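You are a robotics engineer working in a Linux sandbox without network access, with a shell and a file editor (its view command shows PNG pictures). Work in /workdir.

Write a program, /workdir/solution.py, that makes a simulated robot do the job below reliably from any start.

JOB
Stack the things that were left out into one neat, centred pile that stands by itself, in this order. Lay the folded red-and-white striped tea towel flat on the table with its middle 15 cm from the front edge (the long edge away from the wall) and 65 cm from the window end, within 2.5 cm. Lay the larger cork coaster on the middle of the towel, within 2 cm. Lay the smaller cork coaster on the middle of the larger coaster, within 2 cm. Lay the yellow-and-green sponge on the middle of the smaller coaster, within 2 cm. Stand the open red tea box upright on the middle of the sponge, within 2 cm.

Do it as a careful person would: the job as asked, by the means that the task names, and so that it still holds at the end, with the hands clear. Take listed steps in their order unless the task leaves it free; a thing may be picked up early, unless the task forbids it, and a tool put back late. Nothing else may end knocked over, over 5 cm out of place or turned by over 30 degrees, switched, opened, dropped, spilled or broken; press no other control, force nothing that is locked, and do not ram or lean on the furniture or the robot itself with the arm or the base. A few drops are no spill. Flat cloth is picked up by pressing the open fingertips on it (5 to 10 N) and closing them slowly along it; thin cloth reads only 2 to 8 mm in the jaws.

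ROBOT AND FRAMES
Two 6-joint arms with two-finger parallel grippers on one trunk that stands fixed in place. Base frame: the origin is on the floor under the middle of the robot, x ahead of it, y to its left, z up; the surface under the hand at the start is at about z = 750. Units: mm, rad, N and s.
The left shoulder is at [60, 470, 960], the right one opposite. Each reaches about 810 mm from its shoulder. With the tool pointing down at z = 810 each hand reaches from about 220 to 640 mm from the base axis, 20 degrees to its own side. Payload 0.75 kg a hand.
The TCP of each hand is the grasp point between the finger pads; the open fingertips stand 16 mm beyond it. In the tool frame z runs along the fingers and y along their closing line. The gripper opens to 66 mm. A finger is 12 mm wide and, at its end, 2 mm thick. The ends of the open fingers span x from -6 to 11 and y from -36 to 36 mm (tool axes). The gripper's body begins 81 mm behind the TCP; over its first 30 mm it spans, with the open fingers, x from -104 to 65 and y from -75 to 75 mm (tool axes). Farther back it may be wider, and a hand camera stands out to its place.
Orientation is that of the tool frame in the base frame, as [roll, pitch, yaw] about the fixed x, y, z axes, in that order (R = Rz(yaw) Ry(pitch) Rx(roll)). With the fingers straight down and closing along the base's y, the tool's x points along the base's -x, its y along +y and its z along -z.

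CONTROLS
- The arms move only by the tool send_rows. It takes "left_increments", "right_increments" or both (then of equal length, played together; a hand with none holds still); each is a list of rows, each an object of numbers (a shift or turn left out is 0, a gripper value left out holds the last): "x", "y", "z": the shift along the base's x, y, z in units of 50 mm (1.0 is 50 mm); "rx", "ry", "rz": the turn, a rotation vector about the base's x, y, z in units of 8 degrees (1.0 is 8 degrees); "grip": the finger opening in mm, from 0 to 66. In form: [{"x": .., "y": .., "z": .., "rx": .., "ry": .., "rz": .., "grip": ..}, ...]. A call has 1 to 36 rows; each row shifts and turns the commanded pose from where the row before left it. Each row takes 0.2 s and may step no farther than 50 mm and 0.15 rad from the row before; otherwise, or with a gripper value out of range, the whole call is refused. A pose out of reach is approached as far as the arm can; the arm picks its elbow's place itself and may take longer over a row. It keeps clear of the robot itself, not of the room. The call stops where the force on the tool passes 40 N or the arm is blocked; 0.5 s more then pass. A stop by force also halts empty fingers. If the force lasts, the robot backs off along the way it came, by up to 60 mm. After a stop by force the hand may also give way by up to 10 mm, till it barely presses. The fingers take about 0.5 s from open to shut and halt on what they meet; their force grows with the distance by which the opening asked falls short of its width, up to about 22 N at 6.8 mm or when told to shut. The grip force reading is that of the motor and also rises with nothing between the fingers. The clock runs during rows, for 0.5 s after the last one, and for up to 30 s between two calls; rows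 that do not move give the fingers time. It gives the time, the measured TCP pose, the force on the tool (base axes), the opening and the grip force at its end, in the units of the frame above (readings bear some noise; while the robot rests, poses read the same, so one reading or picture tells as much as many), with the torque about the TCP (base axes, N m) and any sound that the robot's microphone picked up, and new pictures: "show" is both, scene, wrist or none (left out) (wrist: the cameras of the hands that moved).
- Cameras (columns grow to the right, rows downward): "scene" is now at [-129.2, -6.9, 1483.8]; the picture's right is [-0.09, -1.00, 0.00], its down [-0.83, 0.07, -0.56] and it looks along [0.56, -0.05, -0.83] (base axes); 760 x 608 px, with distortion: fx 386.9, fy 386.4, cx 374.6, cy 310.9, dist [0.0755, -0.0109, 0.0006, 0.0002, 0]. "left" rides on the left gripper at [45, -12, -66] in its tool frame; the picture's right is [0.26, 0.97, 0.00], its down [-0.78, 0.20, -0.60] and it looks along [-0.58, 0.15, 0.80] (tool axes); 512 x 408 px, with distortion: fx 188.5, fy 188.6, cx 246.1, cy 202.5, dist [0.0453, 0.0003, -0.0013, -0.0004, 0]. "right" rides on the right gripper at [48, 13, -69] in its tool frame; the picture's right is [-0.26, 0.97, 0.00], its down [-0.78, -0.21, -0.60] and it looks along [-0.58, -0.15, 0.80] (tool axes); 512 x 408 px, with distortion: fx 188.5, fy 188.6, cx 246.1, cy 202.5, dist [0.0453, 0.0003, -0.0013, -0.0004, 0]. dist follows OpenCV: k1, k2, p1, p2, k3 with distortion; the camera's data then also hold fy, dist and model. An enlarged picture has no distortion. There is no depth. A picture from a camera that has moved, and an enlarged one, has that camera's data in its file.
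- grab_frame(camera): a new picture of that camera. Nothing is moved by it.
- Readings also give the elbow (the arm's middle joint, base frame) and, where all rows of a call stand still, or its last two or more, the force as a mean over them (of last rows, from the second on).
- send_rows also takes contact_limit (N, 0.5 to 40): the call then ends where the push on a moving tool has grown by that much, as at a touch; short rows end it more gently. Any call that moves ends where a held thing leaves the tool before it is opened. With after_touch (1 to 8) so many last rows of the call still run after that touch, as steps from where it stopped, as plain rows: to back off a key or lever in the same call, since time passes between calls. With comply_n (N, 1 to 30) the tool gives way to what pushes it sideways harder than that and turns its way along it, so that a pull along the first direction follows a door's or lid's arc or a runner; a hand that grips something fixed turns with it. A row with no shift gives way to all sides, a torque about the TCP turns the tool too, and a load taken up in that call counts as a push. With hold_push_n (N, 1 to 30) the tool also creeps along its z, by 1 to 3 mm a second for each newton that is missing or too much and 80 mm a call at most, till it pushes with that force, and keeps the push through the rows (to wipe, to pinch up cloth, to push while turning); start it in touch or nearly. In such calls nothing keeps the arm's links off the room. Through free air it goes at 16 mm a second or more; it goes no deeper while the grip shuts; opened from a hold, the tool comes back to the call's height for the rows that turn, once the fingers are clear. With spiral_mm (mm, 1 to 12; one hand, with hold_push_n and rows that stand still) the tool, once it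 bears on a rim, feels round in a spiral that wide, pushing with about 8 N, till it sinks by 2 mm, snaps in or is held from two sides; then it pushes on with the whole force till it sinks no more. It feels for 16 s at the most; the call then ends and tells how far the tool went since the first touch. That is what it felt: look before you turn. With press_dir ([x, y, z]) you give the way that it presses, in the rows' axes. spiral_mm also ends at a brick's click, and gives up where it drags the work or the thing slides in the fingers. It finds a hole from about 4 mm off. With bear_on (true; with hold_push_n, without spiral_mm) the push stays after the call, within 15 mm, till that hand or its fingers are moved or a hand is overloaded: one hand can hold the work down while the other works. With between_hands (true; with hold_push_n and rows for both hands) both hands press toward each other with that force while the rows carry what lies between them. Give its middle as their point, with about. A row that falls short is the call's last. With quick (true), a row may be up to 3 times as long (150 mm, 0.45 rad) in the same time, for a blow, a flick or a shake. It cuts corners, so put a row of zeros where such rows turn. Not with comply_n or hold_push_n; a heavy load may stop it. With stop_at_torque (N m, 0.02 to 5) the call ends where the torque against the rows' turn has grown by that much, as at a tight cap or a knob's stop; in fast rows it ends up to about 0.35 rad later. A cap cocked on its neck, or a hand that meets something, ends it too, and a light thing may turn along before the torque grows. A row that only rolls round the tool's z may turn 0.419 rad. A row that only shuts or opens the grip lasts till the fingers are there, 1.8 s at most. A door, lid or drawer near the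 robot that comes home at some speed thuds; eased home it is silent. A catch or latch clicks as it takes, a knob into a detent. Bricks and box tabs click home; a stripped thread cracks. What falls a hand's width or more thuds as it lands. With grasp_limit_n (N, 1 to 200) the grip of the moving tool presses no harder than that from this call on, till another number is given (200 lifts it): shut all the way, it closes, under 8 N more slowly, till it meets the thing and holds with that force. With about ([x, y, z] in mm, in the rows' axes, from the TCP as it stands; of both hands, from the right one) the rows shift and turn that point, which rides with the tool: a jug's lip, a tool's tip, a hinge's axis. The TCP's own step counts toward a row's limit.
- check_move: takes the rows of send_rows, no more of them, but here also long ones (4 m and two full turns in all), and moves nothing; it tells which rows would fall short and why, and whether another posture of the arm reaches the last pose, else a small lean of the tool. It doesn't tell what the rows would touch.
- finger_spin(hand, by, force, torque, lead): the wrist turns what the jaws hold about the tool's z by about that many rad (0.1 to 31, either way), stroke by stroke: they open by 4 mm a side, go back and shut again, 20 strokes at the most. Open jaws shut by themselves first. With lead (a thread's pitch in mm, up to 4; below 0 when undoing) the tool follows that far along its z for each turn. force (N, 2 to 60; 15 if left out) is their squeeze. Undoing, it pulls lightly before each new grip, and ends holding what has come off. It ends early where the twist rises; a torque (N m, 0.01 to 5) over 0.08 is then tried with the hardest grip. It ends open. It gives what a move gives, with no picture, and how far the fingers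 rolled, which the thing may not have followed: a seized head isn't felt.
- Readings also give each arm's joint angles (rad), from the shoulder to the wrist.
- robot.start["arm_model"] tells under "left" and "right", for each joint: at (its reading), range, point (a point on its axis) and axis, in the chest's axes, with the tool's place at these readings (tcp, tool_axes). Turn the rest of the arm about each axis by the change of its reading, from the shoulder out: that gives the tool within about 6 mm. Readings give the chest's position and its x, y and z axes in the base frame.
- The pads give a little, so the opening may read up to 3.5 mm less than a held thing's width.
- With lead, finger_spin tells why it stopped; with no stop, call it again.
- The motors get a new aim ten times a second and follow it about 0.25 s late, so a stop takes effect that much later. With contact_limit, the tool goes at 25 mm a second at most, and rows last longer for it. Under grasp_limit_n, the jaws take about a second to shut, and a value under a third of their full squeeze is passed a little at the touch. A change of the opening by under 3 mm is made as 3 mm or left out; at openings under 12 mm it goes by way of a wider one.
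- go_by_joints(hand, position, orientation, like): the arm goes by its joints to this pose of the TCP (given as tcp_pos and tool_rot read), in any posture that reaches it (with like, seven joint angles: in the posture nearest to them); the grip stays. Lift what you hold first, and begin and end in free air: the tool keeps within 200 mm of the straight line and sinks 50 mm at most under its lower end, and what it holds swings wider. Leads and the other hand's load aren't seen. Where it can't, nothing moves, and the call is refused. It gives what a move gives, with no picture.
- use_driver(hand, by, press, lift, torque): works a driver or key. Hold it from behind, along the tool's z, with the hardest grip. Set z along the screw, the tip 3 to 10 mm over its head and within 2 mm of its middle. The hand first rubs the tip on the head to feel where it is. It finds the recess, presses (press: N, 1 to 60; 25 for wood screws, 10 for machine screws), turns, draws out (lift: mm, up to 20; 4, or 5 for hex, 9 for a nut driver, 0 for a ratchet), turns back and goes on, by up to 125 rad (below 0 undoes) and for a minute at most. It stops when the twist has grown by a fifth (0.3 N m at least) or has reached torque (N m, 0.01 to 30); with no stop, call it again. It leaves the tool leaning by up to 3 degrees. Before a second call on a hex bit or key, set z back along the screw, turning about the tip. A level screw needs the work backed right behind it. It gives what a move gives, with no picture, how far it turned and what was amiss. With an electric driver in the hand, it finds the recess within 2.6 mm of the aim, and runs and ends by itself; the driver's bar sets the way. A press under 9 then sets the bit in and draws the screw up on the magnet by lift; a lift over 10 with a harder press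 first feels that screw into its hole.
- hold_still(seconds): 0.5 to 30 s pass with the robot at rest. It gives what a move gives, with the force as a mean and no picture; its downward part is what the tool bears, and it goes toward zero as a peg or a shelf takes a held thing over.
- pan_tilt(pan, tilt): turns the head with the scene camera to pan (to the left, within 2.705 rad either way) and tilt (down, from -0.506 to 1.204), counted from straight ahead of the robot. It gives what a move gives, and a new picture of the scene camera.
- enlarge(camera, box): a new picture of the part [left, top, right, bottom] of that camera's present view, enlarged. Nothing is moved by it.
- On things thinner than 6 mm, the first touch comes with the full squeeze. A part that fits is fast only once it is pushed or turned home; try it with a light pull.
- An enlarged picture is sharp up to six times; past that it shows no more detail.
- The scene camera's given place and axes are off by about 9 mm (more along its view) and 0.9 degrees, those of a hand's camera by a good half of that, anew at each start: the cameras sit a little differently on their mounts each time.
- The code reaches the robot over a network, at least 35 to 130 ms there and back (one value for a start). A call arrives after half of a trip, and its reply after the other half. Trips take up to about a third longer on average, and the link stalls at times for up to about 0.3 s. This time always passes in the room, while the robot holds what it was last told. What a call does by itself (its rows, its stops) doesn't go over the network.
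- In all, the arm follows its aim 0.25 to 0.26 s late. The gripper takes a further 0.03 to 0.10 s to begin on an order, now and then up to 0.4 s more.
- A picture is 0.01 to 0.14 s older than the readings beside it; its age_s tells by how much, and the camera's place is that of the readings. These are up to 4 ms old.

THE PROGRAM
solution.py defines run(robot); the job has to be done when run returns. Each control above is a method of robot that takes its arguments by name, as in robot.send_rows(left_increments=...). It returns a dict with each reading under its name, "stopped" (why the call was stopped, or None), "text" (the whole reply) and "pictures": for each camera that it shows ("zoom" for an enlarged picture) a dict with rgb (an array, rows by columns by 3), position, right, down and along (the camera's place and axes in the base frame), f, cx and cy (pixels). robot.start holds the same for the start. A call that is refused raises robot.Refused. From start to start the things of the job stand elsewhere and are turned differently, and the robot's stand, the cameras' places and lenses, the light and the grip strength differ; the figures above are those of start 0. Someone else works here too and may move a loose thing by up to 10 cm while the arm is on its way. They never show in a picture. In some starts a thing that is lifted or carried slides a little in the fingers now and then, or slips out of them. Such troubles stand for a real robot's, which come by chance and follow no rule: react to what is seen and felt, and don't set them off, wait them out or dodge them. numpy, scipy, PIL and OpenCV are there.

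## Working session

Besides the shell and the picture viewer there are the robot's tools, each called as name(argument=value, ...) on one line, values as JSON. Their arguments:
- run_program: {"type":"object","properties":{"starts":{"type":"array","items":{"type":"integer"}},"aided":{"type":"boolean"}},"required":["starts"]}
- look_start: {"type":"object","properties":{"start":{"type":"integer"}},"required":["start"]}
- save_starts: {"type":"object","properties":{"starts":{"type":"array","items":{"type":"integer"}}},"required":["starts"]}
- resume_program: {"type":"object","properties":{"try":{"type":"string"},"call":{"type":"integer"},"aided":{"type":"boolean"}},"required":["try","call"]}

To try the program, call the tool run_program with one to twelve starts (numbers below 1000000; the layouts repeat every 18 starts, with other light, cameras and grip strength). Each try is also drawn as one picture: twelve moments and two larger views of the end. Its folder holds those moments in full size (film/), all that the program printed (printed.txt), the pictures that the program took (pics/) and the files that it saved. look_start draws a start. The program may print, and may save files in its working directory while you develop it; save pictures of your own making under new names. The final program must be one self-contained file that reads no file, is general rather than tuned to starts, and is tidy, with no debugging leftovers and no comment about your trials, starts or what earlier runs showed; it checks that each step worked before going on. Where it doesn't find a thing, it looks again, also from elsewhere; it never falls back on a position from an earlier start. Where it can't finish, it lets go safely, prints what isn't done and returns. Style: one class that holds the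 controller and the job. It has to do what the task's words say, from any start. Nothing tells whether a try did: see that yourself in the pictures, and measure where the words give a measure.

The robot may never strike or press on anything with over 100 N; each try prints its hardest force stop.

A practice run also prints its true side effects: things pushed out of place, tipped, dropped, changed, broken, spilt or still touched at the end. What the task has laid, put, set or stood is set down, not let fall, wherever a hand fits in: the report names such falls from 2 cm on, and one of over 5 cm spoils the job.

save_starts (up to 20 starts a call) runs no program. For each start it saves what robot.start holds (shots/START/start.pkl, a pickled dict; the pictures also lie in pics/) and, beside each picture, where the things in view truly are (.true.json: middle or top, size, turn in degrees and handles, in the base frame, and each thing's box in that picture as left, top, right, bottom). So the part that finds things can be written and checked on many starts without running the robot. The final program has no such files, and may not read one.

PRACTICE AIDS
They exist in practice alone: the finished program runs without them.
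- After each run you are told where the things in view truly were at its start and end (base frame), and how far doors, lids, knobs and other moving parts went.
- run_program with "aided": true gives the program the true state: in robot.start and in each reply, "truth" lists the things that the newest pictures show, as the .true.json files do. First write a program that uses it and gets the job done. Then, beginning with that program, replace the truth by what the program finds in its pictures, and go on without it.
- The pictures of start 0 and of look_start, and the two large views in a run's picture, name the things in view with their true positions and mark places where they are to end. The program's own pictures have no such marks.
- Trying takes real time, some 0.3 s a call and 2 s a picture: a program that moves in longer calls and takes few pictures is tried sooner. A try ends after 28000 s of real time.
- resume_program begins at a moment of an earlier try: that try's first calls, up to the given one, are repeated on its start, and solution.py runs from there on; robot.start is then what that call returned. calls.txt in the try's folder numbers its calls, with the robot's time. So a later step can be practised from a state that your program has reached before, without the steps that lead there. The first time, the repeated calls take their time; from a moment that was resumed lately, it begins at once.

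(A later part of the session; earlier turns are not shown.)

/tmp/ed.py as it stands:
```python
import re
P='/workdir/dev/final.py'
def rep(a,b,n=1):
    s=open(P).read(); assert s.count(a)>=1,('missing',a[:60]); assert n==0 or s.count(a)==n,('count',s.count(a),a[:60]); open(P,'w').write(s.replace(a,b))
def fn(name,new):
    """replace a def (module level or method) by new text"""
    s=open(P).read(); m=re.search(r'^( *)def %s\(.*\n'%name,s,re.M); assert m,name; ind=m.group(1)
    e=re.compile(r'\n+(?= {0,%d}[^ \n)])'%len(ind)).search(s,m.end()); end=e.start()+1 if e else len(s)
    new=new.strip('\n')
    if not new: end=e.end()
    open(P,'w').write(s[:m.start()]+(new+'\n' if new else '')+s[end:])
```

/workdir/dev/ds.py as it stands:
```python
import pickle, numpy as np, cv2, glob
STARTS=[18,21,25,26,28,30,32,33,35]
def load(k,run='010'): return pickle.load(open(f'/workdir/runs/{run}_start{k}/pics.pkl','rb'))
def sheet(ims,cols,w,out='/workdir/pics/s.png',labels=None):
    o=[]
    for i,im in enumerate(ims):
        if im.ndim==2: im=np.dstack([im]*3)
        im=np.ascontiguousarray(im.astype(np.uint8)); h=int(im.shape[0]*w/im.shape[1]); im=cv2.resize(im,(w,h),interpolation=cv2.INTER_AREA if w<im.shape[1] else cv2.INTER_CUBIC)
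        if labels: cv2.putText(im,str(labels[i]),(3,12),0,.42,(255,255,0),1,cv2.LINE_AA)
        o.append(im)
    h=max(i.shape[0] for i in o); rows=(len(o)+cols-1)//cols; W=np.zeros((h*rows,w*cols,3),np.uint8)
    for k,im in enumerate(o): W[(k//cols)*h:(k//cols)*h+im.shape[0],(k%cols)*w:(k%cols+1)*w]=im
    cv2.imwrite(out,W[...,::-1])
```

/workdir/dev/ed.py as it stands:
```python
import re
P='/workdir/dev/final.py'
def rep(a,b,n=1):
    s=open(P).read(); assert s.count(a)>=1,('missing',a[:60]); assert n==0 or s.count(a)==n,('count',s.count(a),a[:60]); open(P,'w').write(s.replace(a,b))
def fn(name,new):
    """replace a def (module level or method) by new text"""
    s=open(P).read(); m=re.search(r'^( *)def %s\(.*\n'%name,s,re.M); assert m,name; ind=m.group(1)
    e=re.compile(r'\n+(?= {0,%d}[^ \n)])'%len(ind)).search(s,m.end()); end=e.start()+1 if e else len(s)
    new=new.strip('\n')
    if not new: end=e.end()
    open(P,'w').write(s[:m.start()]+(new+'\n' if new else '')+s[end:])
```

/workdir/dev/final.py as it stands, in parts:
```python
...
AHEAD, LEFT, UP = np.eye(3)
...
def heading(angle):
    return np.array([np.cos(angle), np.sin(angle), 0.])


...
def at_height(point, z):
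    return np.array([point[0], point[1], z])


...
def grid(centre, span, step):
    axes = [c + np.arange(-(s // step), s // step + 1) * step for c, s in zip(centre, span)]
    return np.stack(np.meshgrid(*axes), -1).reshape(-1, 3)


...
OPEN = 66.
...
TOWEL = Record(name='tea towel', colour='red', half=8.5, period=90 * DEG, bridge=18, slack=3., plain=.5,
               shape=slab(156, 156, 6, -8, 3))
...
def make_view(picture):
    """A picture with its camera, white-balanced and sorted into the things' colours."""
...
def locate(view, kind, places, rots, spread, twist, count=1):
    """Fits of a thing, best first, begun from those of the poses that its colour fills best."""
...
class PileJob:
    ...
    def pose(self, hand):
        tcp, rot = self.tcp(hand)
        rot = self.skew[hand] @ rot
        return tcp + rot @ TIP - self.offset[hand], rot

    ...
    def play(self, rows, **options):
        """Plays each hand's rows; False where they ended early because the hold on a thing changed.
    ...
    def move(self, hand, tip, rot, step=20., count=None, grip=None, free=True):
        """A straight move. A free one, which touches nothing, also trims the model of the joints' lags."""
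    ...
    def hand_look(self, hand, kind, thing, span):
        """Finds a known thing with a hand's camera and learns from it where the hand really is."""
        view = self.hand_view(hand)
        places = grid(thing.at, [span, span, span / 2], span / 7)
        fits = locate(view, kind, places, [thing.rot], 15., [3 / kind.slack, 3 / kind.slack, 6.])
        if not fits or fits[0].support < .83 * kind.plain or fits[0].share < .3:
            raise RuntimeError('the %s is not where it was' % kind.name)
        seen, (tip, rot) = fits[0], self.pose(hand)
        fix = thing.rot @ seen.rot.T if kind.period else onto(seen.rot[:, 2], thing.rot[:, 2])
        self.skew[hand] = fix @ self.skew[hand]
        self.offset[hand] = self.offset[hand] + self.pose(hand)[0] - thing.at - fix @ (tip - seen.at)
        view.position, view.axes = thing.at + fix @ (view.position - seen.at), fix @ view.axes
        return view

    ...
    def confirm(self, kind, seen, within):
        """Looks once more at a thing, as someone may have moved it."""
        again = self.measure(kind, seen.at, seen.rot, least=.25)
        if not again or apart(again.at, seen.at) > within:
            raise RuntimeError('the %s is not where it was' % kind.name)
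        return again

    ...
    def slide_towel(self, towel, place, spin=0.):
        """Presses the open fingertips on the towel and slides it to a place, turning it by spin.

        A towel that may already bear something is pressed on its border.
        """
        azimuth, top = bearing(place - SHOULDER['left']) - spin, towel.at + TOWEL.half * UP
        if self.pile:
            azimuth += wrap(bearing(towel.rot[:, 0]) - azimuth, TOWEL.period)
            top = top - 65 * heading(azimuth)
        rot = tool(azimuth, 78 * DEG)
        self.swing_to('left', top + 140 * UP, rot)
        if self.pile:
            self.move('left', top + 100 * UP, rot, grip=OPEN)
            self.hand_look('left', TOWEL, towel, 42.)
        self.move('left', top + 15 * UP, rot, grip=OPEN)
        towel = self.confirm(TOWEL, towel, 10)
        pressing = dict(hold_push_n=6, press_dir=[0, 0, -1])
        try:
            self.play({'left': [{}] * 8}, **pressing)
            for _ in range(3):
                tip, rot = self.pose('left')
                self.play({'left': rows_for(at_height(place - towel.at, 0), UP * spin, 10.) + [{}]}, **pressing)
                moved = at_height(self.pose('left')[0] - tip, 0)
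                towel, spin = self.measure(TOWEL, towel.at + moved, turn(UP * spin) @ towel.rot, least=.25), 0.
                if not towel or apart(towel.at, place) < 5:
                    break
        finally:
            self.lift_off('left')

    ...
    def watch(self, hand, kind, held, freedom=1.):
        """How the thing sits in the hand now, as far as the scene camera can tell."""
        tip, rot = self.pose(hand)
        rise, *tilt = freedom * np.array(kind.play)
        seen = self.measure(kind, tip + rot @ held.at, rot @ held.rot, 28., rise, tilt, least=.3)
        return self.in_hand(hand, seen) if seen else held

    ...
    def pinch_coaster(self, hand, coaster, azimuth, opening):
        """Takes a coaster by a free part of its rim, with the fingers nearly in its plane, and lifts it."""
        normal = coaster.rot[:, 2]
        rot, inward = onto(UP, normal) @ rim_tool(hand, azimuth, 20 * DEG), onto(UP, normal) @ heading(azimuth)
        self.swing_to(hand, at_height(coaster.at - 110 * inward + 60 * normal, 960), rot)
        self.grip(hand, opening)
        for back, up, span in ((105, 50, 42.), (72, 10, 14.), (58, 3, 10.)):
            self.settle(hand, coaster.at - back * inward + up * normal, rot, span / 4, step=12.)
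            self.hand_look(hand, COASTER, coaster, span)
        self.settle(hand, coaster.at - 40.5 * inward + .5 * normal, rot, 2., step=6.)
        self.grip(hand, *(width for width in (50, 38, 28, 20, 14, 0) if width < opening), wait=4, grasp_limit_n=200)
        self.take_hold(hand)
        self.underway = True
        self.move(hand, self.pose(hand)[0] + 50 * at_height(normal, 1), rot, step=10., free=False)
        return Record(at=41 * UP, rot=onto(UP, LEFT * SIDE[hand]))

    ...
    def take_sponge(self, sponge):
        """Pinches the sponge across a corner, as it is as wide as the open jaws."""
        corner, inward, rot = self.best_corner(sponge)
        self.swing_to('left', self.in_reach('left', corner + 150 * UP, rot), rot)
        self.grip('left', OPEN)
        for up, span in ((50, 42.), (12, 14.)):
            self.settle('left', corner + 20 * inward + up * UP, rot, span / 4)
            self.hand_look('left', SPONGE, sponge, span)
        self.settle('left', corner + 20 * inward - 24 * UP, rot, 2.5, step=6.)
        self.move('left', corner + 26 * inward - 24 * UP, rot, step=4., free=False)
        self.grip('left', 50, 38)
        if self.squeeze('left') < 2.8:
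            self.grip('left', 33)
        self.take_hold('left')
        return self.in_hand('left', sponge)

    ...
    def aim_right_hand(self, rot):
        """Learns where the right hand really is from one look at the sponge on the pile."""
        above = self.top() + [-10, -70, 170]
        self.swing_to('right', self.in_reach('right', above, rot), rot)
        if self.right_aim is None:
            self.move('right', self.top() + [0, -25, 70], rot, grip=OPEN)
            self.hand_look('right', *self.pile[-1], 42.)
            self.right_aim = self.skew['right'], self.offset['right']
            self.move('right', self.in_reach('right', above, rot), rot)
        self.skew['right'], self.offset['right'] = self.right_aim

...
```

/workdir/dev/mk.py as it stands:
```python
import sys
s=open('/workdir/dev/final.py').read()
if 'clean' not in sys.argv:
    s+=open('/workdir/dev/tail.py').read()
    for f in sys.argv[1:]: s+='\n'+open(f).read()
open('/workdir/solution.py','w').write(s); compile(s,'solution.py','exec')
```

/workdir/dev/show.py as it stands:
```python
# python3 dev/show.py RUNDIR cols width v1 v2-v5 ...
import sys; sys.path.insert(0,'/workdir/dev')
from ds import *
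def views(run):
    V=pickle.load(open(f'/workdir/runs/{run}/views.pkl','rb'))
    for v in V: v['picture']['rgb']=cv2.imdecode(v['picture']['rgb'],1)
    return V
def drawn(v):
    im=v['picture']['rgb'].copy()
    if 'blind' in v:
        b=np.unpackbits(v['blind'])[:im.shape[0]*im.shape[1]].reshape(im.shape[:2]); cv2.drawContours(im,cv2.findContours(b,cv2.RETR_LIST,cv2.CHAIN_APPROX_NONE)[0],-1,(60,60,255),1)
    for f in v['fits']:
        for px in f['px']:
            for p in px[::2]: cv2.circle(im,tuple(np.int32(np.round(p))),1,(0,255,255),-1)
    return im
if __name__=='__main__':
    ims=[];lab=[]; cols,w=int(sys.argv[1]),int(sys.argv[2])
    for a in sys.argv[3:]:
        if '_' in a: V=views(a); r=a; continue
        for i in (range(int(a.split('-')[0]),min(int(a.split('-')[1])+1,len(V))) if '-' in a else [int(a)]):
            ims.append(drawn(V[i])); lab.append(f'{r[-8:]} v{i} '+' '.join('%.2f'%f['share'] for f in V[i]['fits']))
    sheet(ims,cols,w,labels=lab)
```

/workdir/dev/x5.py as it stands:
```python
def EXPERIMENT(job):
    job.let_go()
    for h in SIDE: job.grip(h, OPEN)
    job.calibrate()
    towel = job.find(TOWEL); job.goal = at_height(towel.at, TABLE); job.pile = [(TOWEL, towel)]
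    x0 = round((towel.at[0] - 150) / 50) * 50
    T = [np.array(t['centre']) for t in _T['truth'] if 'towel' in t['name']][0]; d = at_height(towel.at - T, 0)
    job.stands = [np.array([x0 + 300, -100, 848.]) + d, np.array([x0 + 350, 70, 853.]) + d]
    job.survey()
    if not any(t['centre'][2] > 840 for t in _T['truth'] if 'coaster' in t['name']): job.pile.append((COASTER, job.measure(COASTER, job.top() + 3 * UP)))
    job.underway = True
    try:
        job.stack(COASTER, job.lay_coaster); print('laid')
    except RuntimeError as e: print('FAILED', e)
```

```bash
cd /workdir/dev; cat > /tmp/t.py <<'EOF'
import sys,glob,re,pickle; sys.path.insert(0,'/workdir/dev')
import numpy as np, cv2
import final as F
from show import views
K={'coaster':F.COASTER,'sponge':F.SPONGE,'tea box':F.BOX,'tea towel':F.TOWEL}
rng=np.random.RandomState(0)
for d in sorted(glob.glob('/workdir/runs/049*')+glob.glob('/workdir/runs/030*')+glob.glob('/workdir/runs/028*')):
    run=d.split('/')[-1]; V=views(run); L=open(d+'/log.txt').read().split('\n'); out=[]; last=None
    for l,nx in zip(L,L[1:]):
        if l.startswith('=='): last=None
        m=re.match(r' v(\d+) measure (.*) exp \[([^\]]*)\]',l)
        if m and nx.startswith(' watch') and last!='w':
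            last='w'; k=K[m.group(2)]; v=V[int(m.group(1))]; f=v['fits'][-1]
            view=F.make_view(v['picture']); view.position,view.axes=v['cam']; view.blind=np.unpackbits(v['blind'])[:view.blind.size].reshape(view.blind.shape).astype(np.float32)
            worst=0
            for a in (0,2.1,4.2):
                at=F.at_height(f['at']+35*F.heading(a),f['at0'][2])
                r=F.locate(view,k,F.grid(at,[44,44,0],4.),[f['rot0']],[20,20,k.play[0]],[*k.play[1:],10.])
                worst=max(worst,np.linalg.norm(r[0].at-f['at']) if r else 99)
            out.append('%s %.0f'%(k.name[-3:],worst))
    print(run,out,flush=True)
EOF
python3 /tmp/t.py
```

```text
028_start65 ['ter 0', 'ter 0', 'nge 0', 'box 0']
028_start66 ['ter 0', 'ter 0', 'nge 0', 'box 0']
028_start67 ['ter 0', 'ter 0', 'nge 1', 'box 1']
028_start68 ['ter 0', 'ter 0', 'nge 0', 'box 0']
028_start69 ['ter 0', 'ter 0', 'nge 0']
028_start70 ['ter 0', 'ter 0', 'nge 0', 'box 0']
030_start74 ['ter 0', 'ter 0', 'nge 1', 'box 0']
030_start75 []
030_start76 ['ter 0', 'ter 0', 'nge 1', 'box 0']
030_start82 ['ter 0', 'ter 0', 'nge 0', 'box 0']
049_start77 ['ter 0', 'ter 0', 'nge 0', 'box 0']
049_start78 ['ter 0', 'ter 0', 'nge 1', 'box 0']
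049_start79 ['ter 0', 'ter 0', 'nge 0', 'box 0']
049_start80 ['ter 0', 'ter 1', 'nge 0', 'box 0']
049_start83 ['ter 0', 'ter 0', 'nge 0', 'box 0']
049_start84 ['ter 0', 'ter 0', 'nge 0', 'box 1']
```

```bash
cd /workdir/dev; cat > /tmp/t.py <<'EOF'
import sys,glob,re,pickle; sys.path.insert(0,'/workdir/dev')
import numpy as np, cv2
import final as F
from show import views
K={'coaster':F.COASTER,'sponge':F.SPONGE,'tea box':F.BOX,'tea towel':F.TOWEL}
for d in sorted(glob.glob('/workdir/runs/049*')+glob.glob('/workdir/runs/030*')):
    run=d.split('/')[-1]; V=views(run); L=open(d+'/log.txt').read().split('\n'); out=[]; last=None
    for l in L:
        if l.startswith('=='): last=None
        m=re.match(r' v(\d+) look (.*) off',l)
        if m and last!='w':
            last='w'; k=K[m.group(2)]; v=V[int(m.group(1))]; f=v['fits'][-1]
            view=F.make_view(v['picture']); view.position,view.axes=v['cam']; view.blind=np.unpackbits(v['blind'])[:view.blind.size].reshape(view.blind.shape).astype(np.float32)
            e=[]
            for a,rad,z in ((0,0,0),(0,60,15),(1.6,60,-15),(3.1,60,-15),(4.7,60,15),(1,25,5)):
                at=f['at']+rad*F.heading(a)+z*F.UP; span=63.
                r=F.locate(view,k,F.grid(at,[span,span,span/2],span/7),[f['rot0']],15.,[3/k.slack,3/k.slack,6.])
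                e.append(np.linalg.norm(r[0].at-f['at']) if r else 99)
            out.append('%s %s'%(k.name[-3:],np.round(e).astype(int)))
    print(run,*out,flush=True)
EOF
python3 /tmp/t.py
```

```text
030_start74 ter [0 0 0 0 0 0] ter [0 0 0 0 0 0] nge [0 0 0 0 0 0] nge [0 0 0 0 0 0]
030_start75 ter [0 0 0 0 0 0]
030_start76 ter [0 0 0 0 0 0] ter [0 0 0 0 0 0] ter [0 0 0 0 0 0] nge [0 0 0 0 0 0] nge [0 0 0 0 0 0]
030_start82 ter [0 0 0 0 0 0] ter [0 0 0 0 0 0] nge [0 0 0 0 0 0] nge [0 0 0 0 0 0]
049_start77 ter [0 0 0 0 0 0] ter [0 0 0 0 0 0] nge [0 0 0 0 0 0] nge [0 0 0 0 0 0]
049_start78 ter [0 1 0 0 0 0] ter [1 0 0 0 0 0] nge [0 0 0 0 0 0] nge [0 0 0 0 0 0]
049_start79 ter [0 0 0 0 0 0] ter [0 0 0 0 0 0] nge [0 0 0 0 0 0] nge [0 0 0 0 0 0]
049_start80 ter [0 0 0 0 0 0] ter [0 0 0 0 0 0] nge [0 0 0 0 0 0] nge [0 0 0 0 0 0]
049_start83 wel [ 0  0  0  0 16 16] ter [0 0 0 0 0 0] ter [0 0 0 0 0 0] nge [0 0 0 0 0 0] nge [0 0 0 0 0 0]
049_start84 wel [0 0 8 8 1 8] ter [0 0 0 0 0 0] ter [0 0 0 0 0 0] nge [0 0 0 0 0 0] nge [0 0 0 0 0 0]
```

```bash
cd /workdir/dev; cat > /tmp/e.py <<'EOF'
from ed import *
rep("for back, up, span in ((105, 50, 42.), (72, 10, 14.), (58, 3, 10.)):", "for back, up, span in ((105, 50, 63.), (72, 10, 14.), (58, 3, 10.)):")
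rep("for up, span in ((50, 42.), (12, 14.)):", "for up, span in ((50, 56.), (12, 14.)):")
rep("self.hand_look('right', *self.pile[-1], 42.)", "self.hand_look('right', *self.pile[-1], 56.)")
rep("rot @ held.rot, 28., rise, tilt, least=.3)", "rot @ held.rot, 44., rise, tilt, least=.3)")
EOF
PYTHONPATH=. python3 /tmp/e.py; grep -n -B14 -A22 '!!' ../runs/030_start76/log.txt | cut -c1-160 | head -40
```

```text
24-== lay_coaster <[553.3 -102.5 849.3] yaw 2 tilt 0.1 sup 0.99 sh 0.99>
25-== pinch_coaster <[553.3 -102.5 849.3] yaw 2 tilt 0.1 sup 0.99 sh 0.99>
26- #31 swing_to l [501.9 -5.2 960. ] [-0.2 -0. 0.7] F [-12. 10. 4.] op 66.0 0.0 [40 30 92 -65 -23 145]
27- #32 grip l [501.8 -6. 959.8] F [-11. 8. 4.] op 66.0 0.2 [40 30 91 -65 -23 145]
28- #33 move l [504.6 -11. 901.5] [0.2 -1.4 2.2] F [-10. 10. 5.] op 66.0 0.1 [41 37 92 -51 -27 130]
29- v17 look coaster off [-5.3 1.1 -9.2] skew [-0.7 1.2 -0. ] sup 0.99 sh 0.99 mount 0.67 [5.1 -1.6 6.4]
30- #35 move l [521.3 -37.8 860. ] [1.5 0.9 0.7] F [-9. 11. 7.] op 66.0 0.0 [42 47 83 -46 -26 124]
31- v18 look coaster off [-5.6 0.7 -8.6] skew [-0.8 1.6 0. ] sup 0.98 sh 0.98 mount 0.67 [5.1 -1.6 6.4]
32- #37 move l [525.7 -50.2 851.5] [-0.7 0.9 -0.8] F [-11. 13. 7.] op 66.0 0.0 [43 50 80 -45 -25 125]
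33- v19 look coaster off [-5.4 0.8 -8.3] skew [-0.9 1.7 0. ] sup 0.88 sh 0.88 mount 0.67 [5.1 -1.6 6.4]
34- #39 move l [532.7 -66. 847.8] [-1.3 -0.3 -2. ] F [-12. 15. 6.] op 66.0 0.0 [44 53 74 -49 -23 128]
35- #40 move l [534. -66.8 851.6] [0. -1. 1.8] F [2. -2. -7.] op 66.0 0.0 [44 53 74 -48 -23 128]
36- #41 move l [533.7 -64.5 848.8] [-0.3 1.2 -1. ] F [1. -4. 4.] op 66.0 0.0 [43 53 74 -48 -23 127]
37- #42 grip l [531.8 -63.9 846.4] F [-3. 3. 4.] op 0.0 25.3 [43 53 74 -49 -23 129]
38:!! pinch_coaster RuntimeError('the left hand has lost its hold')
39-== let_go
40- #43 move l [513.2 -26.6 863.7] [0.9 -0. 1.5] F [13. -14. -9.] op 0.0 25.2 [42 45 88 -44 -28 122]
41- #44 move l [513.7 -27.2 950.9] [0.5 -0.6 0.9] F [-0. 0. -9.] op 0.0 25.3 [42 35 87 -63 -21 142]
42- #45 swing_to l [320. 429.7 1054.8] [0. -0.3 -0.2] F [12. -3. 5.] op 0.0 25.1 [9 -18 106 0 91 8]
43- v20 measure tea towel exp [402.9 44.2 758.2] <[403.1 44.3 758. ] yaw 4 tilt 0.4 sup 0.99 sh 0.99> 
44- v21 measure coaster exp [402.9 44.2 769.7] None 
45- v22 measure tea towel exp [402.9 44.2 758.2] <[403.1 44.3 758. ] yaw 4 tilt 0.4 sup 0.99 sh 0.99> 
46- v24 measure coaster exp [573.5 -83.3 838.1] <[559. -82.5 849.3] yaw 1 tilt 0.1 sup 0.93 sh 0.93> 
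47- v25 measure coaster exp [617.1 70.2 843.4] <[606.6 67.8 850.8] yaw 0 tilt 0.1 sup 1.00 sh 1.00> 
48-== lay_coaster <[559. -82.5 849.3] yaw 1 tilt 0.1 sup 0.93 sh 0.93>
49-== pinch_coaster <[559. -82.5 849.3] yaw 1 tilt 0.1 sup 0.93 sh 0.93>
50- #52 swing_to l [505.8 13.2 959.6] [0.2 -0.5 0.3] F [-12. 9. 3.] op 0.0 24.8 [39 28 94 -63 -24 143]
51- #53 grip l [506.1 12.8 960.4] F [2. -2. 1.] op 65.7 0.0 [39 28 94 -62 -24 142]
52- #54 move l [508. 9. 899.6] [0. -0.2 0.3] F [-10. 9. 6.] op 65.7 0.0 [39 36 95 -49 -28 127]
53- v26 look coaster off [-5.8 0.6 -8.1] skew [-1.3 1.2 0. ] sup 0.99 sh 0.99 mount 0.67 [5.1 -1.6 6.4]
54- #56 move l [524.2 -19.8 860.6] [0.1 -0.2 1.2] F [-11. 11. 6.] op 65.7 0.0 [41 45 87 -43 -27 121]
55- v27 look coaster off [-5.7 0.2 -8.9] skew [-0.9 1.5 0. ] sup 0.96 sh 0.96 mount 0.67 [5.1 -1.6 6.4]
56- #58 move l [531. -32.2 851.8] [0.2 -0.4 -0.5] F [-11. 12. 6.] op 65.7 0.1 [41 48 83 -43 -26 121]
57- v28 look coaster off [-5.5 0.2 -8.7] skew [-0.8 1.7 0. ] sup 0.87 sh 0.87 mount 0.67 [5.1 -1.6 6.4]
58- #60 move l [538.1 -47. 849.2] [-0.8 -0.8 -0.7] F [-12. 14. 6.] op 65.7 0.1 [42 51 77 -46 -24 124]
59- #61 grip l [539.2 -47.8 850.9] F [-4. 6. 4.] op 6.3 32.8 [42 51 77 -45 -25 124]
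60- #62 move l [538.5 -47.5 902.8] [-0.7 0.3 1.9] F [14. -12. -10.] op 4.8 33.1 [42 45 78 -55 -21 135]
```

```bash
cd /workdir/dev; python3 -m pyflakes final.py 2>&1 | head; awk 'length>120{print FILENAME": "FNR": "length}' final.py; python3 - <<'EOF'
import ast,re,collections
s=open('final.py').read(); t=ast.parse(s)
names=collections.Counter(re.findall(r'[A-Za-z_]\w*',s))
for n in ast.walk(t):
    if isinstance(n,ast.FunctionDef):
        if names[n.name]<2: print('unused def',n.name)
        used={x.id for x in ast.walk(n) if isinstance(x,ast.Name) and isinstance(x.ctx,ast.Load)}
        for a in n.args.args:
            if a.arg not in used and a.arg!='self': print('unused arg',n.name,a.arg)
        for x in ast.walk(n):
            if isinstance(x,ast.Name) and isinstance(x.ctx,ast.Store) and x.id not in used and x.id!='_': print('unused local',n.name,x.id)
for n in t.body:
    if isinstance(n,ast.Assign):
        for x in ast.walk(n):
            if isinstance(x,ast.Name) and isinstance(x.ctx,ast.Store) and names[x.id]<2: print('unused const',x.id)
EOF
wc final.py; python3 mk.py
```

```text
python3.13: No module named pyflakes
unused def __init__
unused local hand_look rot
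 1206  7751 62017 final.py
```

run_program(starts=[85,86,87,88,89,90])

```text
start 85: the program ran to its end; ended at 218 s after 145 calls; force stops 0; side effects: none; picture: runs/054_start85/film.png
truly, at the start (base frame, mm): folded tea towel middle [404.0, 159.0, 758.0], turned 0.0 degrees; table top [630.0, 150.0, 750.0], turned -90.0 degrees; coaster middle [550.0, -100.0, 848.0], turned -90.0 degrees; coaster middle [600.0, 70.0, 853.0], turned -90.0 degrees; sponge middle [597.0, 293.0, 766.0]; tea box middle [320.0, -222.0, 789.0], turned -90.0 degrees; mug middle [570.0, 445.0, 797.0], turned 110.0 degrees; milk jug middle [618.0, 70.0, 800.0], turned 0.0 degrees; opened yoghurt bottle middle [715.0, 350.0, 799.0], turned 80.0 degrees; tall glass middle [590.0, 550.0, 825.0], turned -90.0 degrees; mug middle [560.0, -82.0, 797.0], turned 90.0 degrees; paper straw middle [572.0, 631.0, 858.0], turned -84.0 degrees; round glass middle [710.0, 480.0, 796.0], turned -90.0 degrees; crumpled foil lid middle [751.0, 282.0, 753.0], turned -38.0 degrees; paper straw middle [585.0, 635.0, 858.0], turned -50.0 degrees
truly, at the end (base frame, mm): folded tea towel middle [397.0, 49.0, 758.0], turned 0.0 degrees; table top [630.0, 150.0, 750.0], turned -90.0 degrees; coaster middle [394.0, 51.0, 769.0], turned -75.0 degrees; coaster middle [399.0, 55.0, 775.0], turned -90.0 degrees; sponge middle [400.0, 53.0, 794.0]; tea box middle [402.0, 46.0, 849.0], turned -95.0 degrees; mug middle [570.0, 445.0, 797.0], turned 110.0 degrees; tall glass middle [590.0, 550.0, 825.0], turned -90.0 degrees; paper straw middle [545.0, 680.0, 858.0], turned 145.0 degrees; cocoa biscuit middle [605.0, -459.0, 761.0], turned -90.0 degrees; cocoa biscuit middle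 [605.0, -511.0, 761.0], turned -86.0 degrees; pint glass middle [569.0, 661.0, 825.0], turned -90.0 degrees; paper straw middle [592.0, 682.0, 858.0], turned 48.0 degrees; side plate middle [625.0, -485.0, 760.0], turned -90.0 degrees; cocoa biscuit middle [645.0, -459.0, 761.0], turned -94.0 degrees
truly, parts that move: syrup pump slides from 0 (shut) to 13 (open) mm: -0 at the start, -0 to -0 on the way, -0 at the end
The pile stands.

start 86: the program ran to its end; ended at 217 s after 151 calls; force stops 0; side effects: none; picture: runs/054_start86/film.png
truly, at the start (base frame, mm): folded tea towel middle [411.0, 143.0, 758.0], turned -120.0 degrees; table top [630.0, 150.0, 750.0], turned -90.0 degrees; coaster middle [550.0, -100.0, 848.0], turned -90.0 degrees; coaster middle [600.0, 70.0, 853.0], turned -90.0 degrees; sponge middle [601.0, 173.0, 766.0]; tea box middle [348.0, -162.0, 789.0], turned -90.0 degrees; milk jug middle [618.0, 70.0, 800.0], turned 0.0 degrees; mug middle [560.0, -82.0, 797.0], turned 90.0 degrees; mug middle [570.0, 445.0, 797.0], turned 110.0 degrees; blue ice cream ball middle [613.0, -220.0, 779.0], turned -10.0 degrees; green ice cream ball middle [631.0, -188.0, 779.0], turned -50.0 degrees; blue ice cream ball middle [630.0, -208.0, 767.0], turned 110.0 degrees; green ice cream ball middle [628.0, -233.0, 767.0], turned 150.0 degrees; opened yoghurt bottle middle [715.0, 350.0, 799.0], turned 80.0 degrees; small bowl middle [650.0, -220.0, 773.0], turned -90.0 degrees; green ice cream ball middle [668.0, -188.0, 779.0], turned -90.0 degrees
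truly, at the end (base frame, mm): folded tea towel middle [395.0, 45.0, 758.0], turned -114.0 degrees; table top [630.0, 150.0, 750.0], turned -90.0 degrees; coaster middle [391.0, 49.0, 769.0], turned -74.0 degrees; coaster middle [400.0, 51.0, 775.0], turned -90.0 degrees; sponge middle [400.0, 52.0, 794.0]; tea box middle [404.0, 45.0, 849.0], turned -88.0 degrees; mug middle [570.0, 445.0, 797.0], turned 110.0 degrees; tall glass middle [590.0, 550.0, 825.0], turned -90.0 degrees; cocoa biscuit middle [605.0, -459.0, 761.0], turned -90.0 degrees; cocoa biscuit middle [605.0, -511.0, 761.0], turned -86.0 degrees; pint glass middle [569.0, 661.0, 825.0], turned -90.0 degrees; paper straw middle [598.0, 671.0, 858.0], turned 15.0 degrees; paper straw middle [592.0, 682.0, 858.0], turned 48.0 degrees; side plate middle [625.0, -485.0, 760.0], turned -90.0 degrees; cocoa biscuit middle [645.0, -459.0, 761.0], turned -94.0 degrees
truly, parts that move: window handle turns from 0 (shut) to 90 (open) degrees: 0 at the start, 0 to 0 on the way, 0 at the end
The pile stands.

start 87: the program ran to its end; ended at 318 s after 274 calls; force stops 0; side effects: coaster was dropped, not set down; coaster was let fall 12 cm into its place; picture: runs/054_start87/film.png
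truly, at the start (base frame, mm): folded tea towel middle [378.0, 381.0, 758.0], turned 174.0 degrees; table top [680.0, 150.0, 750.0], turned -90.0 degrees; coaster middle [600.0, -100.0, 848.0], turned -90.0 degrees; coaster middle [650.0, 70.0, 853.0], turned -90.0 degrees; sponge middle [558.0, 227.0, 766.0]; tea box middle [349.0, -275.0, 789.0], turned -90.0 degrees; mug middle [610.0, -82.0, 797.0], turned 90.0 degrees; blue ice cream ball middle [663.0, -220.0, 779.0], turned -10.0 degrees; green ice cream ball middle [681.0, -188.0, 779.0], turned -50.0 degrees; milk jug middle [668.0, 70.0, 800.0], turned 0.0 degrees; small bowl middle [700.0, -220.0, 773.0], turned -90.0 degrees; green ice cream ball middle [700.0, -221.0, 767.0], turned -90.0 degrees; green ice cream ball middle [718.0, -188.0, 779.0], turned -90.0 degrees; green ice cream ball middle [699.0, -245.0, 767.0], turned -50.0 degrees
truly, at the end (base frame, mm): folded tea towel middle [447.0, 52.0, 758.0], turned 179.0 degrees; table top [680.0, 150.0, 750.0], turned -90.0 degrees; coaster middle [444.0, 51.0, 770.0], turned -79.0 degrees; coaster middle [576.0, 24.0, 753.0], turned -112.0 degrees; sponge middle [558.0, 227.0, 766.0]; tea box middle [349.0, -275.0, 789.0], turned -90.0 degrees; mug middle [620.0, 445.0, 797.0], turned 110.0 degrees; tall glass middle [640.0, 550.0, 825.0], turned -90.0 degrees
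Looking again, as the left hand has lost its hold.
Looking again, as the tea towel is not where it was.
Looking again, as the tea towel is not where it was.
Looking again, as the tea towel is not where it was.
Looking again, as the tea towel is not where it was.
Looking again, as the tea towel is not where it was.
Looking again, as the tea towel is not where it was.
Looking again, as the tea towel is not where it was.
Looking again, as the tea towel is not where it was.
Looking again, as the tea towel is not where it was.
Looking again, as the tea towel is not where it was.
Looking again, as the tea towel is not where it was.
Not done, as the coaster does not come to its place.
Not in its place: coaster.
Not in its place: sponge.
Not in its place: tea box.

start 88: the program ran to its end; ended at 226 s after 148 calls; force stops 0; side effects: none; picture: runs/054_start88/film.png
truly, at the start (base frame, mm): folded tea towel middle [430.0, 159.0, 758.0], turned -171.0 degrees; table top [630.0, 150.0, 750.0], turned -90.0 degrees; coaster middle [550.0, -100.0, 848.0], turned -90.0 degrees; coaster middle [600.0, 70.0, 853.0], turned -90.0 degrees; sponge middle [594.0, 268.0, 766.0]; tea box middle [313.0, -329.0, 789.0], turned -90.0 degrees; mug middle [560.0, -82.0, 797.0], turned 90.0 degrees; milk jug middle [618.0, 70.0, 800.0], turned 0.0 degrees
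truly, at the end (base frame, mm): folded tea towel middle [395.0, 48.0, 758.0], turned 180.0 degrees; table top [630.0, 150.0, 750.0], turned -90.0 degrees; coaster middle [393.0, 47.0, 769.0], turned -75.0 degrees; coaster middle [395.0, 46.0, 775.0], turned -93.0 degrees; sponge middle [400.0, 43.0, 794.0]; tea box middle [404.0, 42.0, 849.0], turned -96.0 degrees; mug middle [570.0, 445.0, 797.0], turned 110.0 degrees; tall glass middle [590.0, 550.0, 825.0], turned -90.0 degrees; cocoa biscuit middle [605.0, -459.0, 761.0], turned -90.0 degrees; pint glass middle [569.0, 661.0, 825.0], turned -90.0 degrees; paper straw middle [598.0, 671.0, 858.0], turned 15.0 degrees; cocoa biscuit middle [605.0, -511.0, 761.0], turned -86.0 degrees; paper straw middle [592.0, 682.0, 858.0], turned 48.0 degrees; side plate middle [625.0, -485.0, 760.0], turned -90.0 degrees; cocoa biscuit middle [645.0, -459.0, 761.0], turned -94.0 degrees
truly, parts that move: window handle turns from 0 (shut) to 90 (open) degrees: 0 at the start, 0 to 0 on the way, 0 at the end
The pile stands.

start 89: the program ran to its end; ended at 213 s after 145 calls; force stops 0; side effects: none; picture: runs/054_start89/film.png
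truly, at the start (base frame, mm): folded tea towel middle [373.0, 235.0, 758.0], turned -69.0 degrees; table top [630.0, 150.0, 750.0], turned -90.0 degrees; coaster middle [550.0, -100.0, 848.0], turned -90.0 degrees; coaster middle [600.0, 70.0, 853.0], turned -90.0 degrees; sponge middle [617.0, 277.0, 766.0]; tea box middle [280.0, -247.0, 789.0], turned -90.0 degrees; mug middle [560.0, -82.0, 797.0], turned 90.0 degrees; milk jug middle [618.0, 70.0, 800.0], turned 0.0 degrees; blue ice cream ball middle [613.0, -220.0, 779.0], turned -10.0 degrees; green ice cream ball middle [631.0, -188.0, 779.0], turned -50.0 degrees; blue ice cream ball middle [630.0, -208.0, 767.0], turned 110.0 degrees; small bowl middle [650.0, -220.0, 773.0], turned -90.0 degrees; green ice cream ball middle [650.0, -220.0, 767.0], turned -90.0 degrees; green ice cream ball middle [668.0, -188.0, 779.0], turned -90.0 degrees; green ice cream ball middle [649.0, -245.0, 767.0], turned -50.0 degrees; green ice cream ball middle [671.0, -208.0, 767.0], turned 30.0 degrees
truly, at the end (base frame, mm): folded tea towel middle [398.0, 48.0, 758.0], turned -79.0 degrees; table top [630.0, 150.0, 750.0], turned -90.0 degrees; coaster middle [396.0, 50.0, 769.0], turned -81.0 degrees; coaster middle [398.0, 46.0, 775.0], turned -93.0 degrees; sponge middle [396.0, 45.0, 794.0]; tea box middle [396.0, 45.0, 849.0], turned -98.0 degrees; window handle middle [246.0, -699.0, 1287.0], turned to 0.0 degrees (shut 0.0, open 90.0); mug middle [570.0, 445.0, 797.0], turned 110.0 degrees; paper straw middle [545.0, 680.0, 858.0], turned 145.0 degrees; tall glass middle [590.0, 550.0, 825.0], turned -90.0 degrees; cocoa biscuit middle [605.0, -459.0, 761.0], turned -90.0 degrees; pint glass middle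 [569.0, 661.0, 825.0], turned -90.0 degrees; paper straw middle [592.0, 682.0, 858.0], turned 48.0 degrees; cocoa biscuit middle [605.0, -511.0, 761.0], turned -86.0 degrees; side plate middle [625.0, -485.0, 760.0], turned -90.0 degrees; cocoa biscuit middle [645.0, -459.0, 761.0], turned -94.0 degrees
truly, parts that move: window handle turns from 0 (shut) to 90 (open) degrees: 0 at the start, 0 to 0 on the way, 0 at the end
The pile stands.

start 90: the program ran to its end; ended at 230 s after 155 calls; force stops 0; side effects: none; picture: runs/054_start90/film.png
truly, at the start (base frame, mm): folded tea towel middle [289.0, 324.0, 758.0], turned 66.0 degrees; table top [580.0, 150.0, 750.0], turned -90.0 degrees; coaster middle [500.0, -100.0, 848.0], turned -90.0 degrees; coaster middle [550.0, 70.0, 853.0], turned -90.0 degrees; sponge middle [575.0, 260.0, 766.0]; tea box middle [395.0, -156.0, 789.0], turned -90.0 degrees; mug middle [510.0, -82.0, 797.0], turned 90.0 degrees; milk jug middle [568.0, 70.0, 800.0], turned 0.0 degrees; blue ice cream ball middle [563.0, -220.0, 779.0], turned -10.0 degrees; green ice cream ball middle [581.0, -188.0, 779.0], turned -50.0 degrees; blue ice cream ball middle [580.0, -208.0, 767.0], turned 110.0 degrees; green ice cream ball middle [618.0, -188.0, 779.0], turned -90.0 degrees; small bowl middle [600.0, -220.0, 773.0], turned -90.0 degrees
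truly, at the end (base frame, mm): folded tea towel middle [355.0, 51.0, 758.0], turned 88.0 degrees; table top [580.0, 150.0, 750.0], turned -90.0 degrees; coaster middle [351.0, 54.0, 769.0], turned -78.0 degrees; coaster middle [354.0, 50.0, 775.0], turned -91.0 degrees; sponge middle [360.0, 46.0, 794.0]; tea box middle [362.0, 44.0, 849.0], turned -96.0 degrees; mug middle [520.0, 445.0, 797.0], turned 110.0 degrees; paper straw middle [522.0, 631.0, 858.0], turned -84.0 degrees; paper straw middle [535.0, 635.0, 858.0], turned -50.0 degrees; tall glass middle [540.0, 550.0, 825.0], turned -90.0 degrees; cocoa biscuit middle [555.0, -459.0, 761.0], turned -90.0 degrees; paper straw middle [548.0, 671.0, 858.0], turned 15.0 degrees; paper straw middle [542.0, 682.0, 858.0], turned 48.0 degrees; pint glass middle [519.0, 661.0, 825.0], turned -90.0 degrees; cocoa biscuit middle [555.0, -511.0, 761.0], turned -86.0 degrees; side plate middle [575.0, -485.0, 760.0], turned -90.0 degrees
The pile stands.
```

```bash
cd /workdir; grep -n -m1 -B9 -A32 '!!' runs/054_start87/log.txt | grep -v "None $\|-> None" | cut -c1-170
```

```text
62- v25 look coaster off [-15.3 -6.4 3.6] skew [0.5 2. 0. ] sup 0.99 sh 0.99 mount 0.69 [4.9 -4.2 3.7]
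63- #62 move l [608.6 127.8 863.4] [1.3 2.1 2.3] F [-8. 5. 7.] op 65.9 0.0 [27 39 98 -35 -33 113]
64- v26 look coaster off [-14.3 -5.7 3.9] skew [0.8 2.4 0. ] sup 0.89 sh 0.89 mount 0.69 [4.9 -4.2 3.7]
65- #64 move l [617.3 115.5 855.5] [0.3 -0.1 1.4] F [-13. 8. 5.] op 65.9 0.1 [28 42 94 -35 -32 113]
66- v27 look coaster off [-13.8 -5.4 3.9] skew [0.8 2.5 0. ] sup 0.95 sh 0.95 mount 0.69 [4.9 -4.2 3.7]
67- #66 move l [629.6 102.7 850.9] [0.6 -0.2 -0.7] F [-15. 9. 5.] op 65.9 0.1 [28 45 89 -35 -30 115]
68- #67 grip l [630.2 100.7 853.2] F [-5. 3. 5.] op 7.0 31.9 [28 45 88 -36 -30 115]
69- #68 move l [628.9 101.3 901. ] [-1.3 0.6 -2.3] F [13. -7. -10.] op 4.8 32.0 [28 39 89 -42 -26 122]
70- STOP stopped in row 8 (left hand): the held thing left the tool; the commanded p | 
71:!! move RuntimeError('the left hand has lost its hold')
72-== let_go
73- #70 move l [487.4 122.9 906.8] [0.7 0.1 -7.8] F [10. -9. -8.] op 0.0 25.1 [36 20 121 -22 -31 103]
74- #71 move l [489.1 123.5 941.8] [1.7 0.6 -8.2] F [1. 1. -10.] op 0.0 25.1 [36 14 120 -29 -24 110]
75- #72 swing_to l [320.9 430.1 1055.8] [0.9 0.1 0.8] F [2. -1. -7.] op 0.0 25.3 [8 -18 106 0 91 9]
76- v28 measure tea towel exp [455. 53.5 758.5] <[453.1 53.4 758.5] yaw 1 tilt 0.7 sup 0.69 sh 0.69> 
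77- v30 measure coaster exp [546.4 28.2 786.9] <[582.3 26.9 748.4] yaw -80 tilt 86.5 sup 0.88 sh 0.88> 
78- v31 measure coaster exp [546.4 28.2 786.9] <[584.6 27.1 749.2] yaw 154 tilt 0.5 sup 0.86 sh 0.86> 
79- measure_fallen <[546.4 28.2 786.9] yaw -83 tilt 89.1 sup 0.98 sh 0.98> -> [584.6 27.1 749.2] n [-0.6 0.6 100. ] hover 3
80- v33 measure coaster exp [548.4 28.3 785.1] <[582.1 27. 748.4] yaw -76 tilt 86.3 sup 0.86 sh 0.86> 
81- v34 measure coaster exp [548.4 28.3 785.1] <[584.3 27.1 749.5] yaw 147 tilt 0.5 sup 0.86 sh 0.86> 
82- measure_fallen <[548.4 28.3 785.1] yaw -84 tilt 89.4 sup 0.92 sh 0.92> -> [584.3 27.1 749.5] n [-0.6 0.6 100. ] hover 3
83-== lay_coaster <[584.3 27.1 749.5] yaw 147 tilt 0.5 sup 0.86 sh 0.86>
84- v36 measure tea box exp [355.4 -272.6 788.9] <[354.7 -273. 788.9] yaw 90 tilt 0.1 sup 0.82 sh 0.82> 
85-== lay_flat_coaster <[584.3 27.1 749.5] yaw 147 tilt 0.5 sup 0.86 sh 0.86>
86- v37 measure coaster exp [584.3 27.1 749.5] <[584.4 27.1 749.5] yaw 146 tilt 0.3 sup 0.84 sh 0.84> 
87-== make_room <[584.4 27.1 749.5] yaw 146 tilt 0.3 sup 0.84 sh 0.84>
88-== slide_towel <[455. 53.5 758.5] yaw 1 tilt 0.3 sup 0.61 sh 0.61> [425.2 154.5 750. ]
89- #83 swing_to l [390.2 51.7 907.4] [0.2 -0.5 0.4] F [-10. 16. -1.] op 0.0 24.9 [56 33 68 -10 72 59]
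90- #84 move l [389.1 50.5 867.4] [-0.9 -1.8 0.4] F [1. -1. 5.] op 65.9 0.0 [56 36 72 -10 66 60]
91- v38 look tea towel off [-3.3 -10. 4.1] skew [-1.2 -2.4 2.4] sup 0.95 sh 0.84 mount 0.69 [4.9 -4.2 3.7]
92- #86 move l [389.1 51. 783.5] [-0.9 -1.2 1.4] F [-10. 15. 4.] op 65.9 0.0 [56 44 73 -10 58 59]
94-!! slide_towel RuntimeError('the tea towel is not where it was')
95-== let_go
96- #88 move l [380.3 48.2 831.3] [0.6 -3.2 3.8] F [4. -6. -6.] op 65.9 0.0 [57 39 72 -9 63 59]
97- #89 move l [381.8 46.7 951.5] [1.4 -1.4 1.5] F [1. -2. -8.] op 65.9 0.1 [57 33 59 -8 81 56]
98- #90 swing_to l [320.6 429.8 1054.9] [0.6 -0.2 -0.1] F [11. -3. 4.] op 65.9 0.2 [12 -16 104 -1 94 9]
99- v40 measure tea towel exp [455. 53.5 758.5] <[453.1 53.4 758.5] yaw 1 tilt 0.7 sup 0.68 sh 0.68> 
100- v42 measure coaster exp [547.6 28.1 785.7] <[581.9 26.9 748.6] yaw -79 tilt 86.4 sup 0.85 sh 0.85> 
101- v43 measure coaster exp [547.6 28.1 785.7] <[584.4 27.1 749.5] yaw 154 tilt 0.4 sup 0.85 sh 0.85> 
102- measure_fallen <[547.6 28.1 785.7] yaw -82 tilt 89.0 sup 0.98 sh 0.98> -> [584.4 27.1 749.5] n [-0.5 0.5 100. ] hover 3
103- v45 measure coaster exp [548.5 28.3 784.7] <[582.1 27. 748.5] yaw -80 tilt 86.4 sup 0.84 sh 0.84> 
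```

```bash
cd /workdir; python3 dev/show.py 2 560 054_start87 39 40; python3 - <<'EOF'
import sys; sys.path.insert(0,'/workdir/dev')
from show import *
V=views('054_start87'); print([(f['support'],f['share'],f['at']) for f in V[39]['fits']])
EOF
```

```text
[(np.float64(0.7608695652173914), np.float64(0.22012578616352202), array([453.99475744,  53.39302541, 758.56436557]))]
```

View /workdir/pics/s.png

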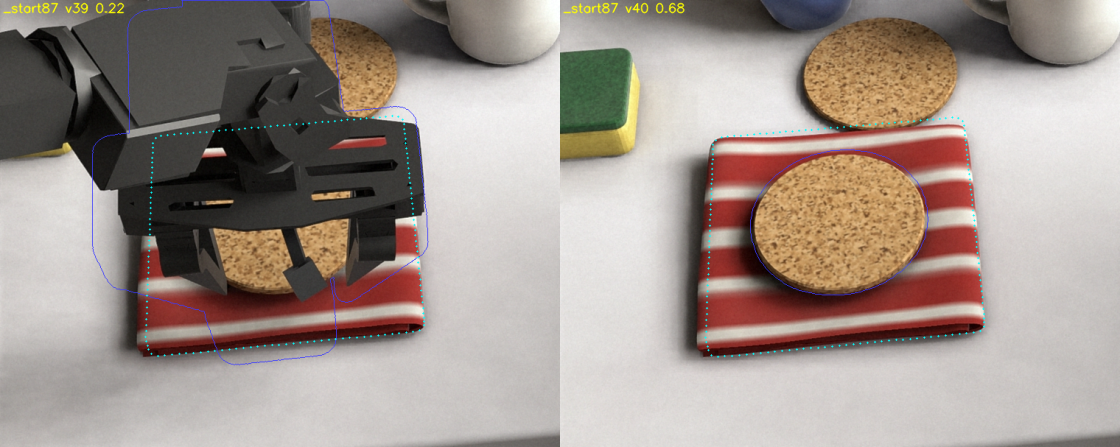

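```bash
cd /workdir/dev; cat > /tmp/e.py <<'EOF'
from ed import *
rep("""        self.move('left', top + 15 * UP, rot, grip=OPEN)
        towel = self.confirm(TOWEL, towel, 10)
""", """        self.move('left', top + 15 * UP, rot, grip=OPEN)
        if not self.pile:
            towel = self.confirm(TOWEL, towel, 10)
""")
rep("A towel that may already bear something is pressed on its border.", "A towel that may already bear something is pressed on its border, guided by the hand's camera.")
rep("""        seen, (tip, rot) = fits[0], self.pose(hand)
""", """        seen, tip = fits[0], self.pose(hand)[0]
""")
EOF
PYTHONPATH=. python3 /tmp/e.py; python3 mk.py x5.py; sed -n 68,74p ../runs/054_start87/calls.txt | tr '\n' ';'
```

```text
68 96.0 s send_rows;69 98.5 s send_rows;70 100.7 s send_rows;71 102.1 s send_rows;72 105.1 s go_by_joints;73 105.2 s enlarge;74 106.4 s pan_tilt;
```

resume_program(try="054_start87", call=73, aided=true)

```text
start 87: the program ran to its end; ended at 247 s after 140 calls; force stops 0; side effects: none; picture: runs/055_start87/film.png
truly, at the start (base frame, mm): folded tea towel middle [378.0, 381.0, 758.0], turned 174.0 degrees; table top [680.0, 150.0, 750.0], turned -90.0 degrees; coaster middle [600.0, -100.0, 848.0], turned -90.0 degrees; coaster middle [650.0, 70.0, 853.0], turned -90.0 degrees; sponge middle [558.0, 227.0, 766.0]; tea box middle [349.0, -275.0, 789.0], turned -90.0 degrees; mug middle [610.0, -82.0, 797.0], turned 90.0 degrees; blue ice cream ball middle [663.0, -220.0, 779.0], turned -10.0 degrees; green ice cream ball middle [681.0, -188.0, 779.0], turned -50.0 degrees; milk jug middle [668.0, 70.0, 800.0], turned 0.0 degrees; small bowl middle [700.0, -220.0, 773.0], turned -90.0 degrees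; green ice cream ball middle [700.0, -221.0, 767.0], turned -90.0 degrees; green ice cream ball middle [718.0, -188.0, 779.0], turned -90.0 degrees; green ice cream ball middle [699.0, -245.0, 767.0], turned -50.0 degrees
truly, at the end (base frame, mm): folded tea towel middle [450.0, 60.0, 758.0], turned -176.0 degrees; table top [680.0, 150.0, 750.0], turned -90.0 degrees; coaster middle [448.0, 57.0, 770.0], turned -73.0 degrees; coaster middle [450.0, 63.0, 776.0], turned -61.0 degrees; sponge middle [559.0, 228.0, 766.0]; tea box middle [349.0, -275.0, 789.0], turned -90.0 degrees; mug middle [620.0, 445.0, 797.0], turned 110.0 degrees; tall glass middle [640.0, 550.0, 825.0], turned -90.0 degrees
truly, parts that move: window handle turns from 0 (shut) to 90 (open) degrees: 0 at the start, 0 to 0 on the way, 0 at the end
Looking again, as the coaster has not come along.
laid
```

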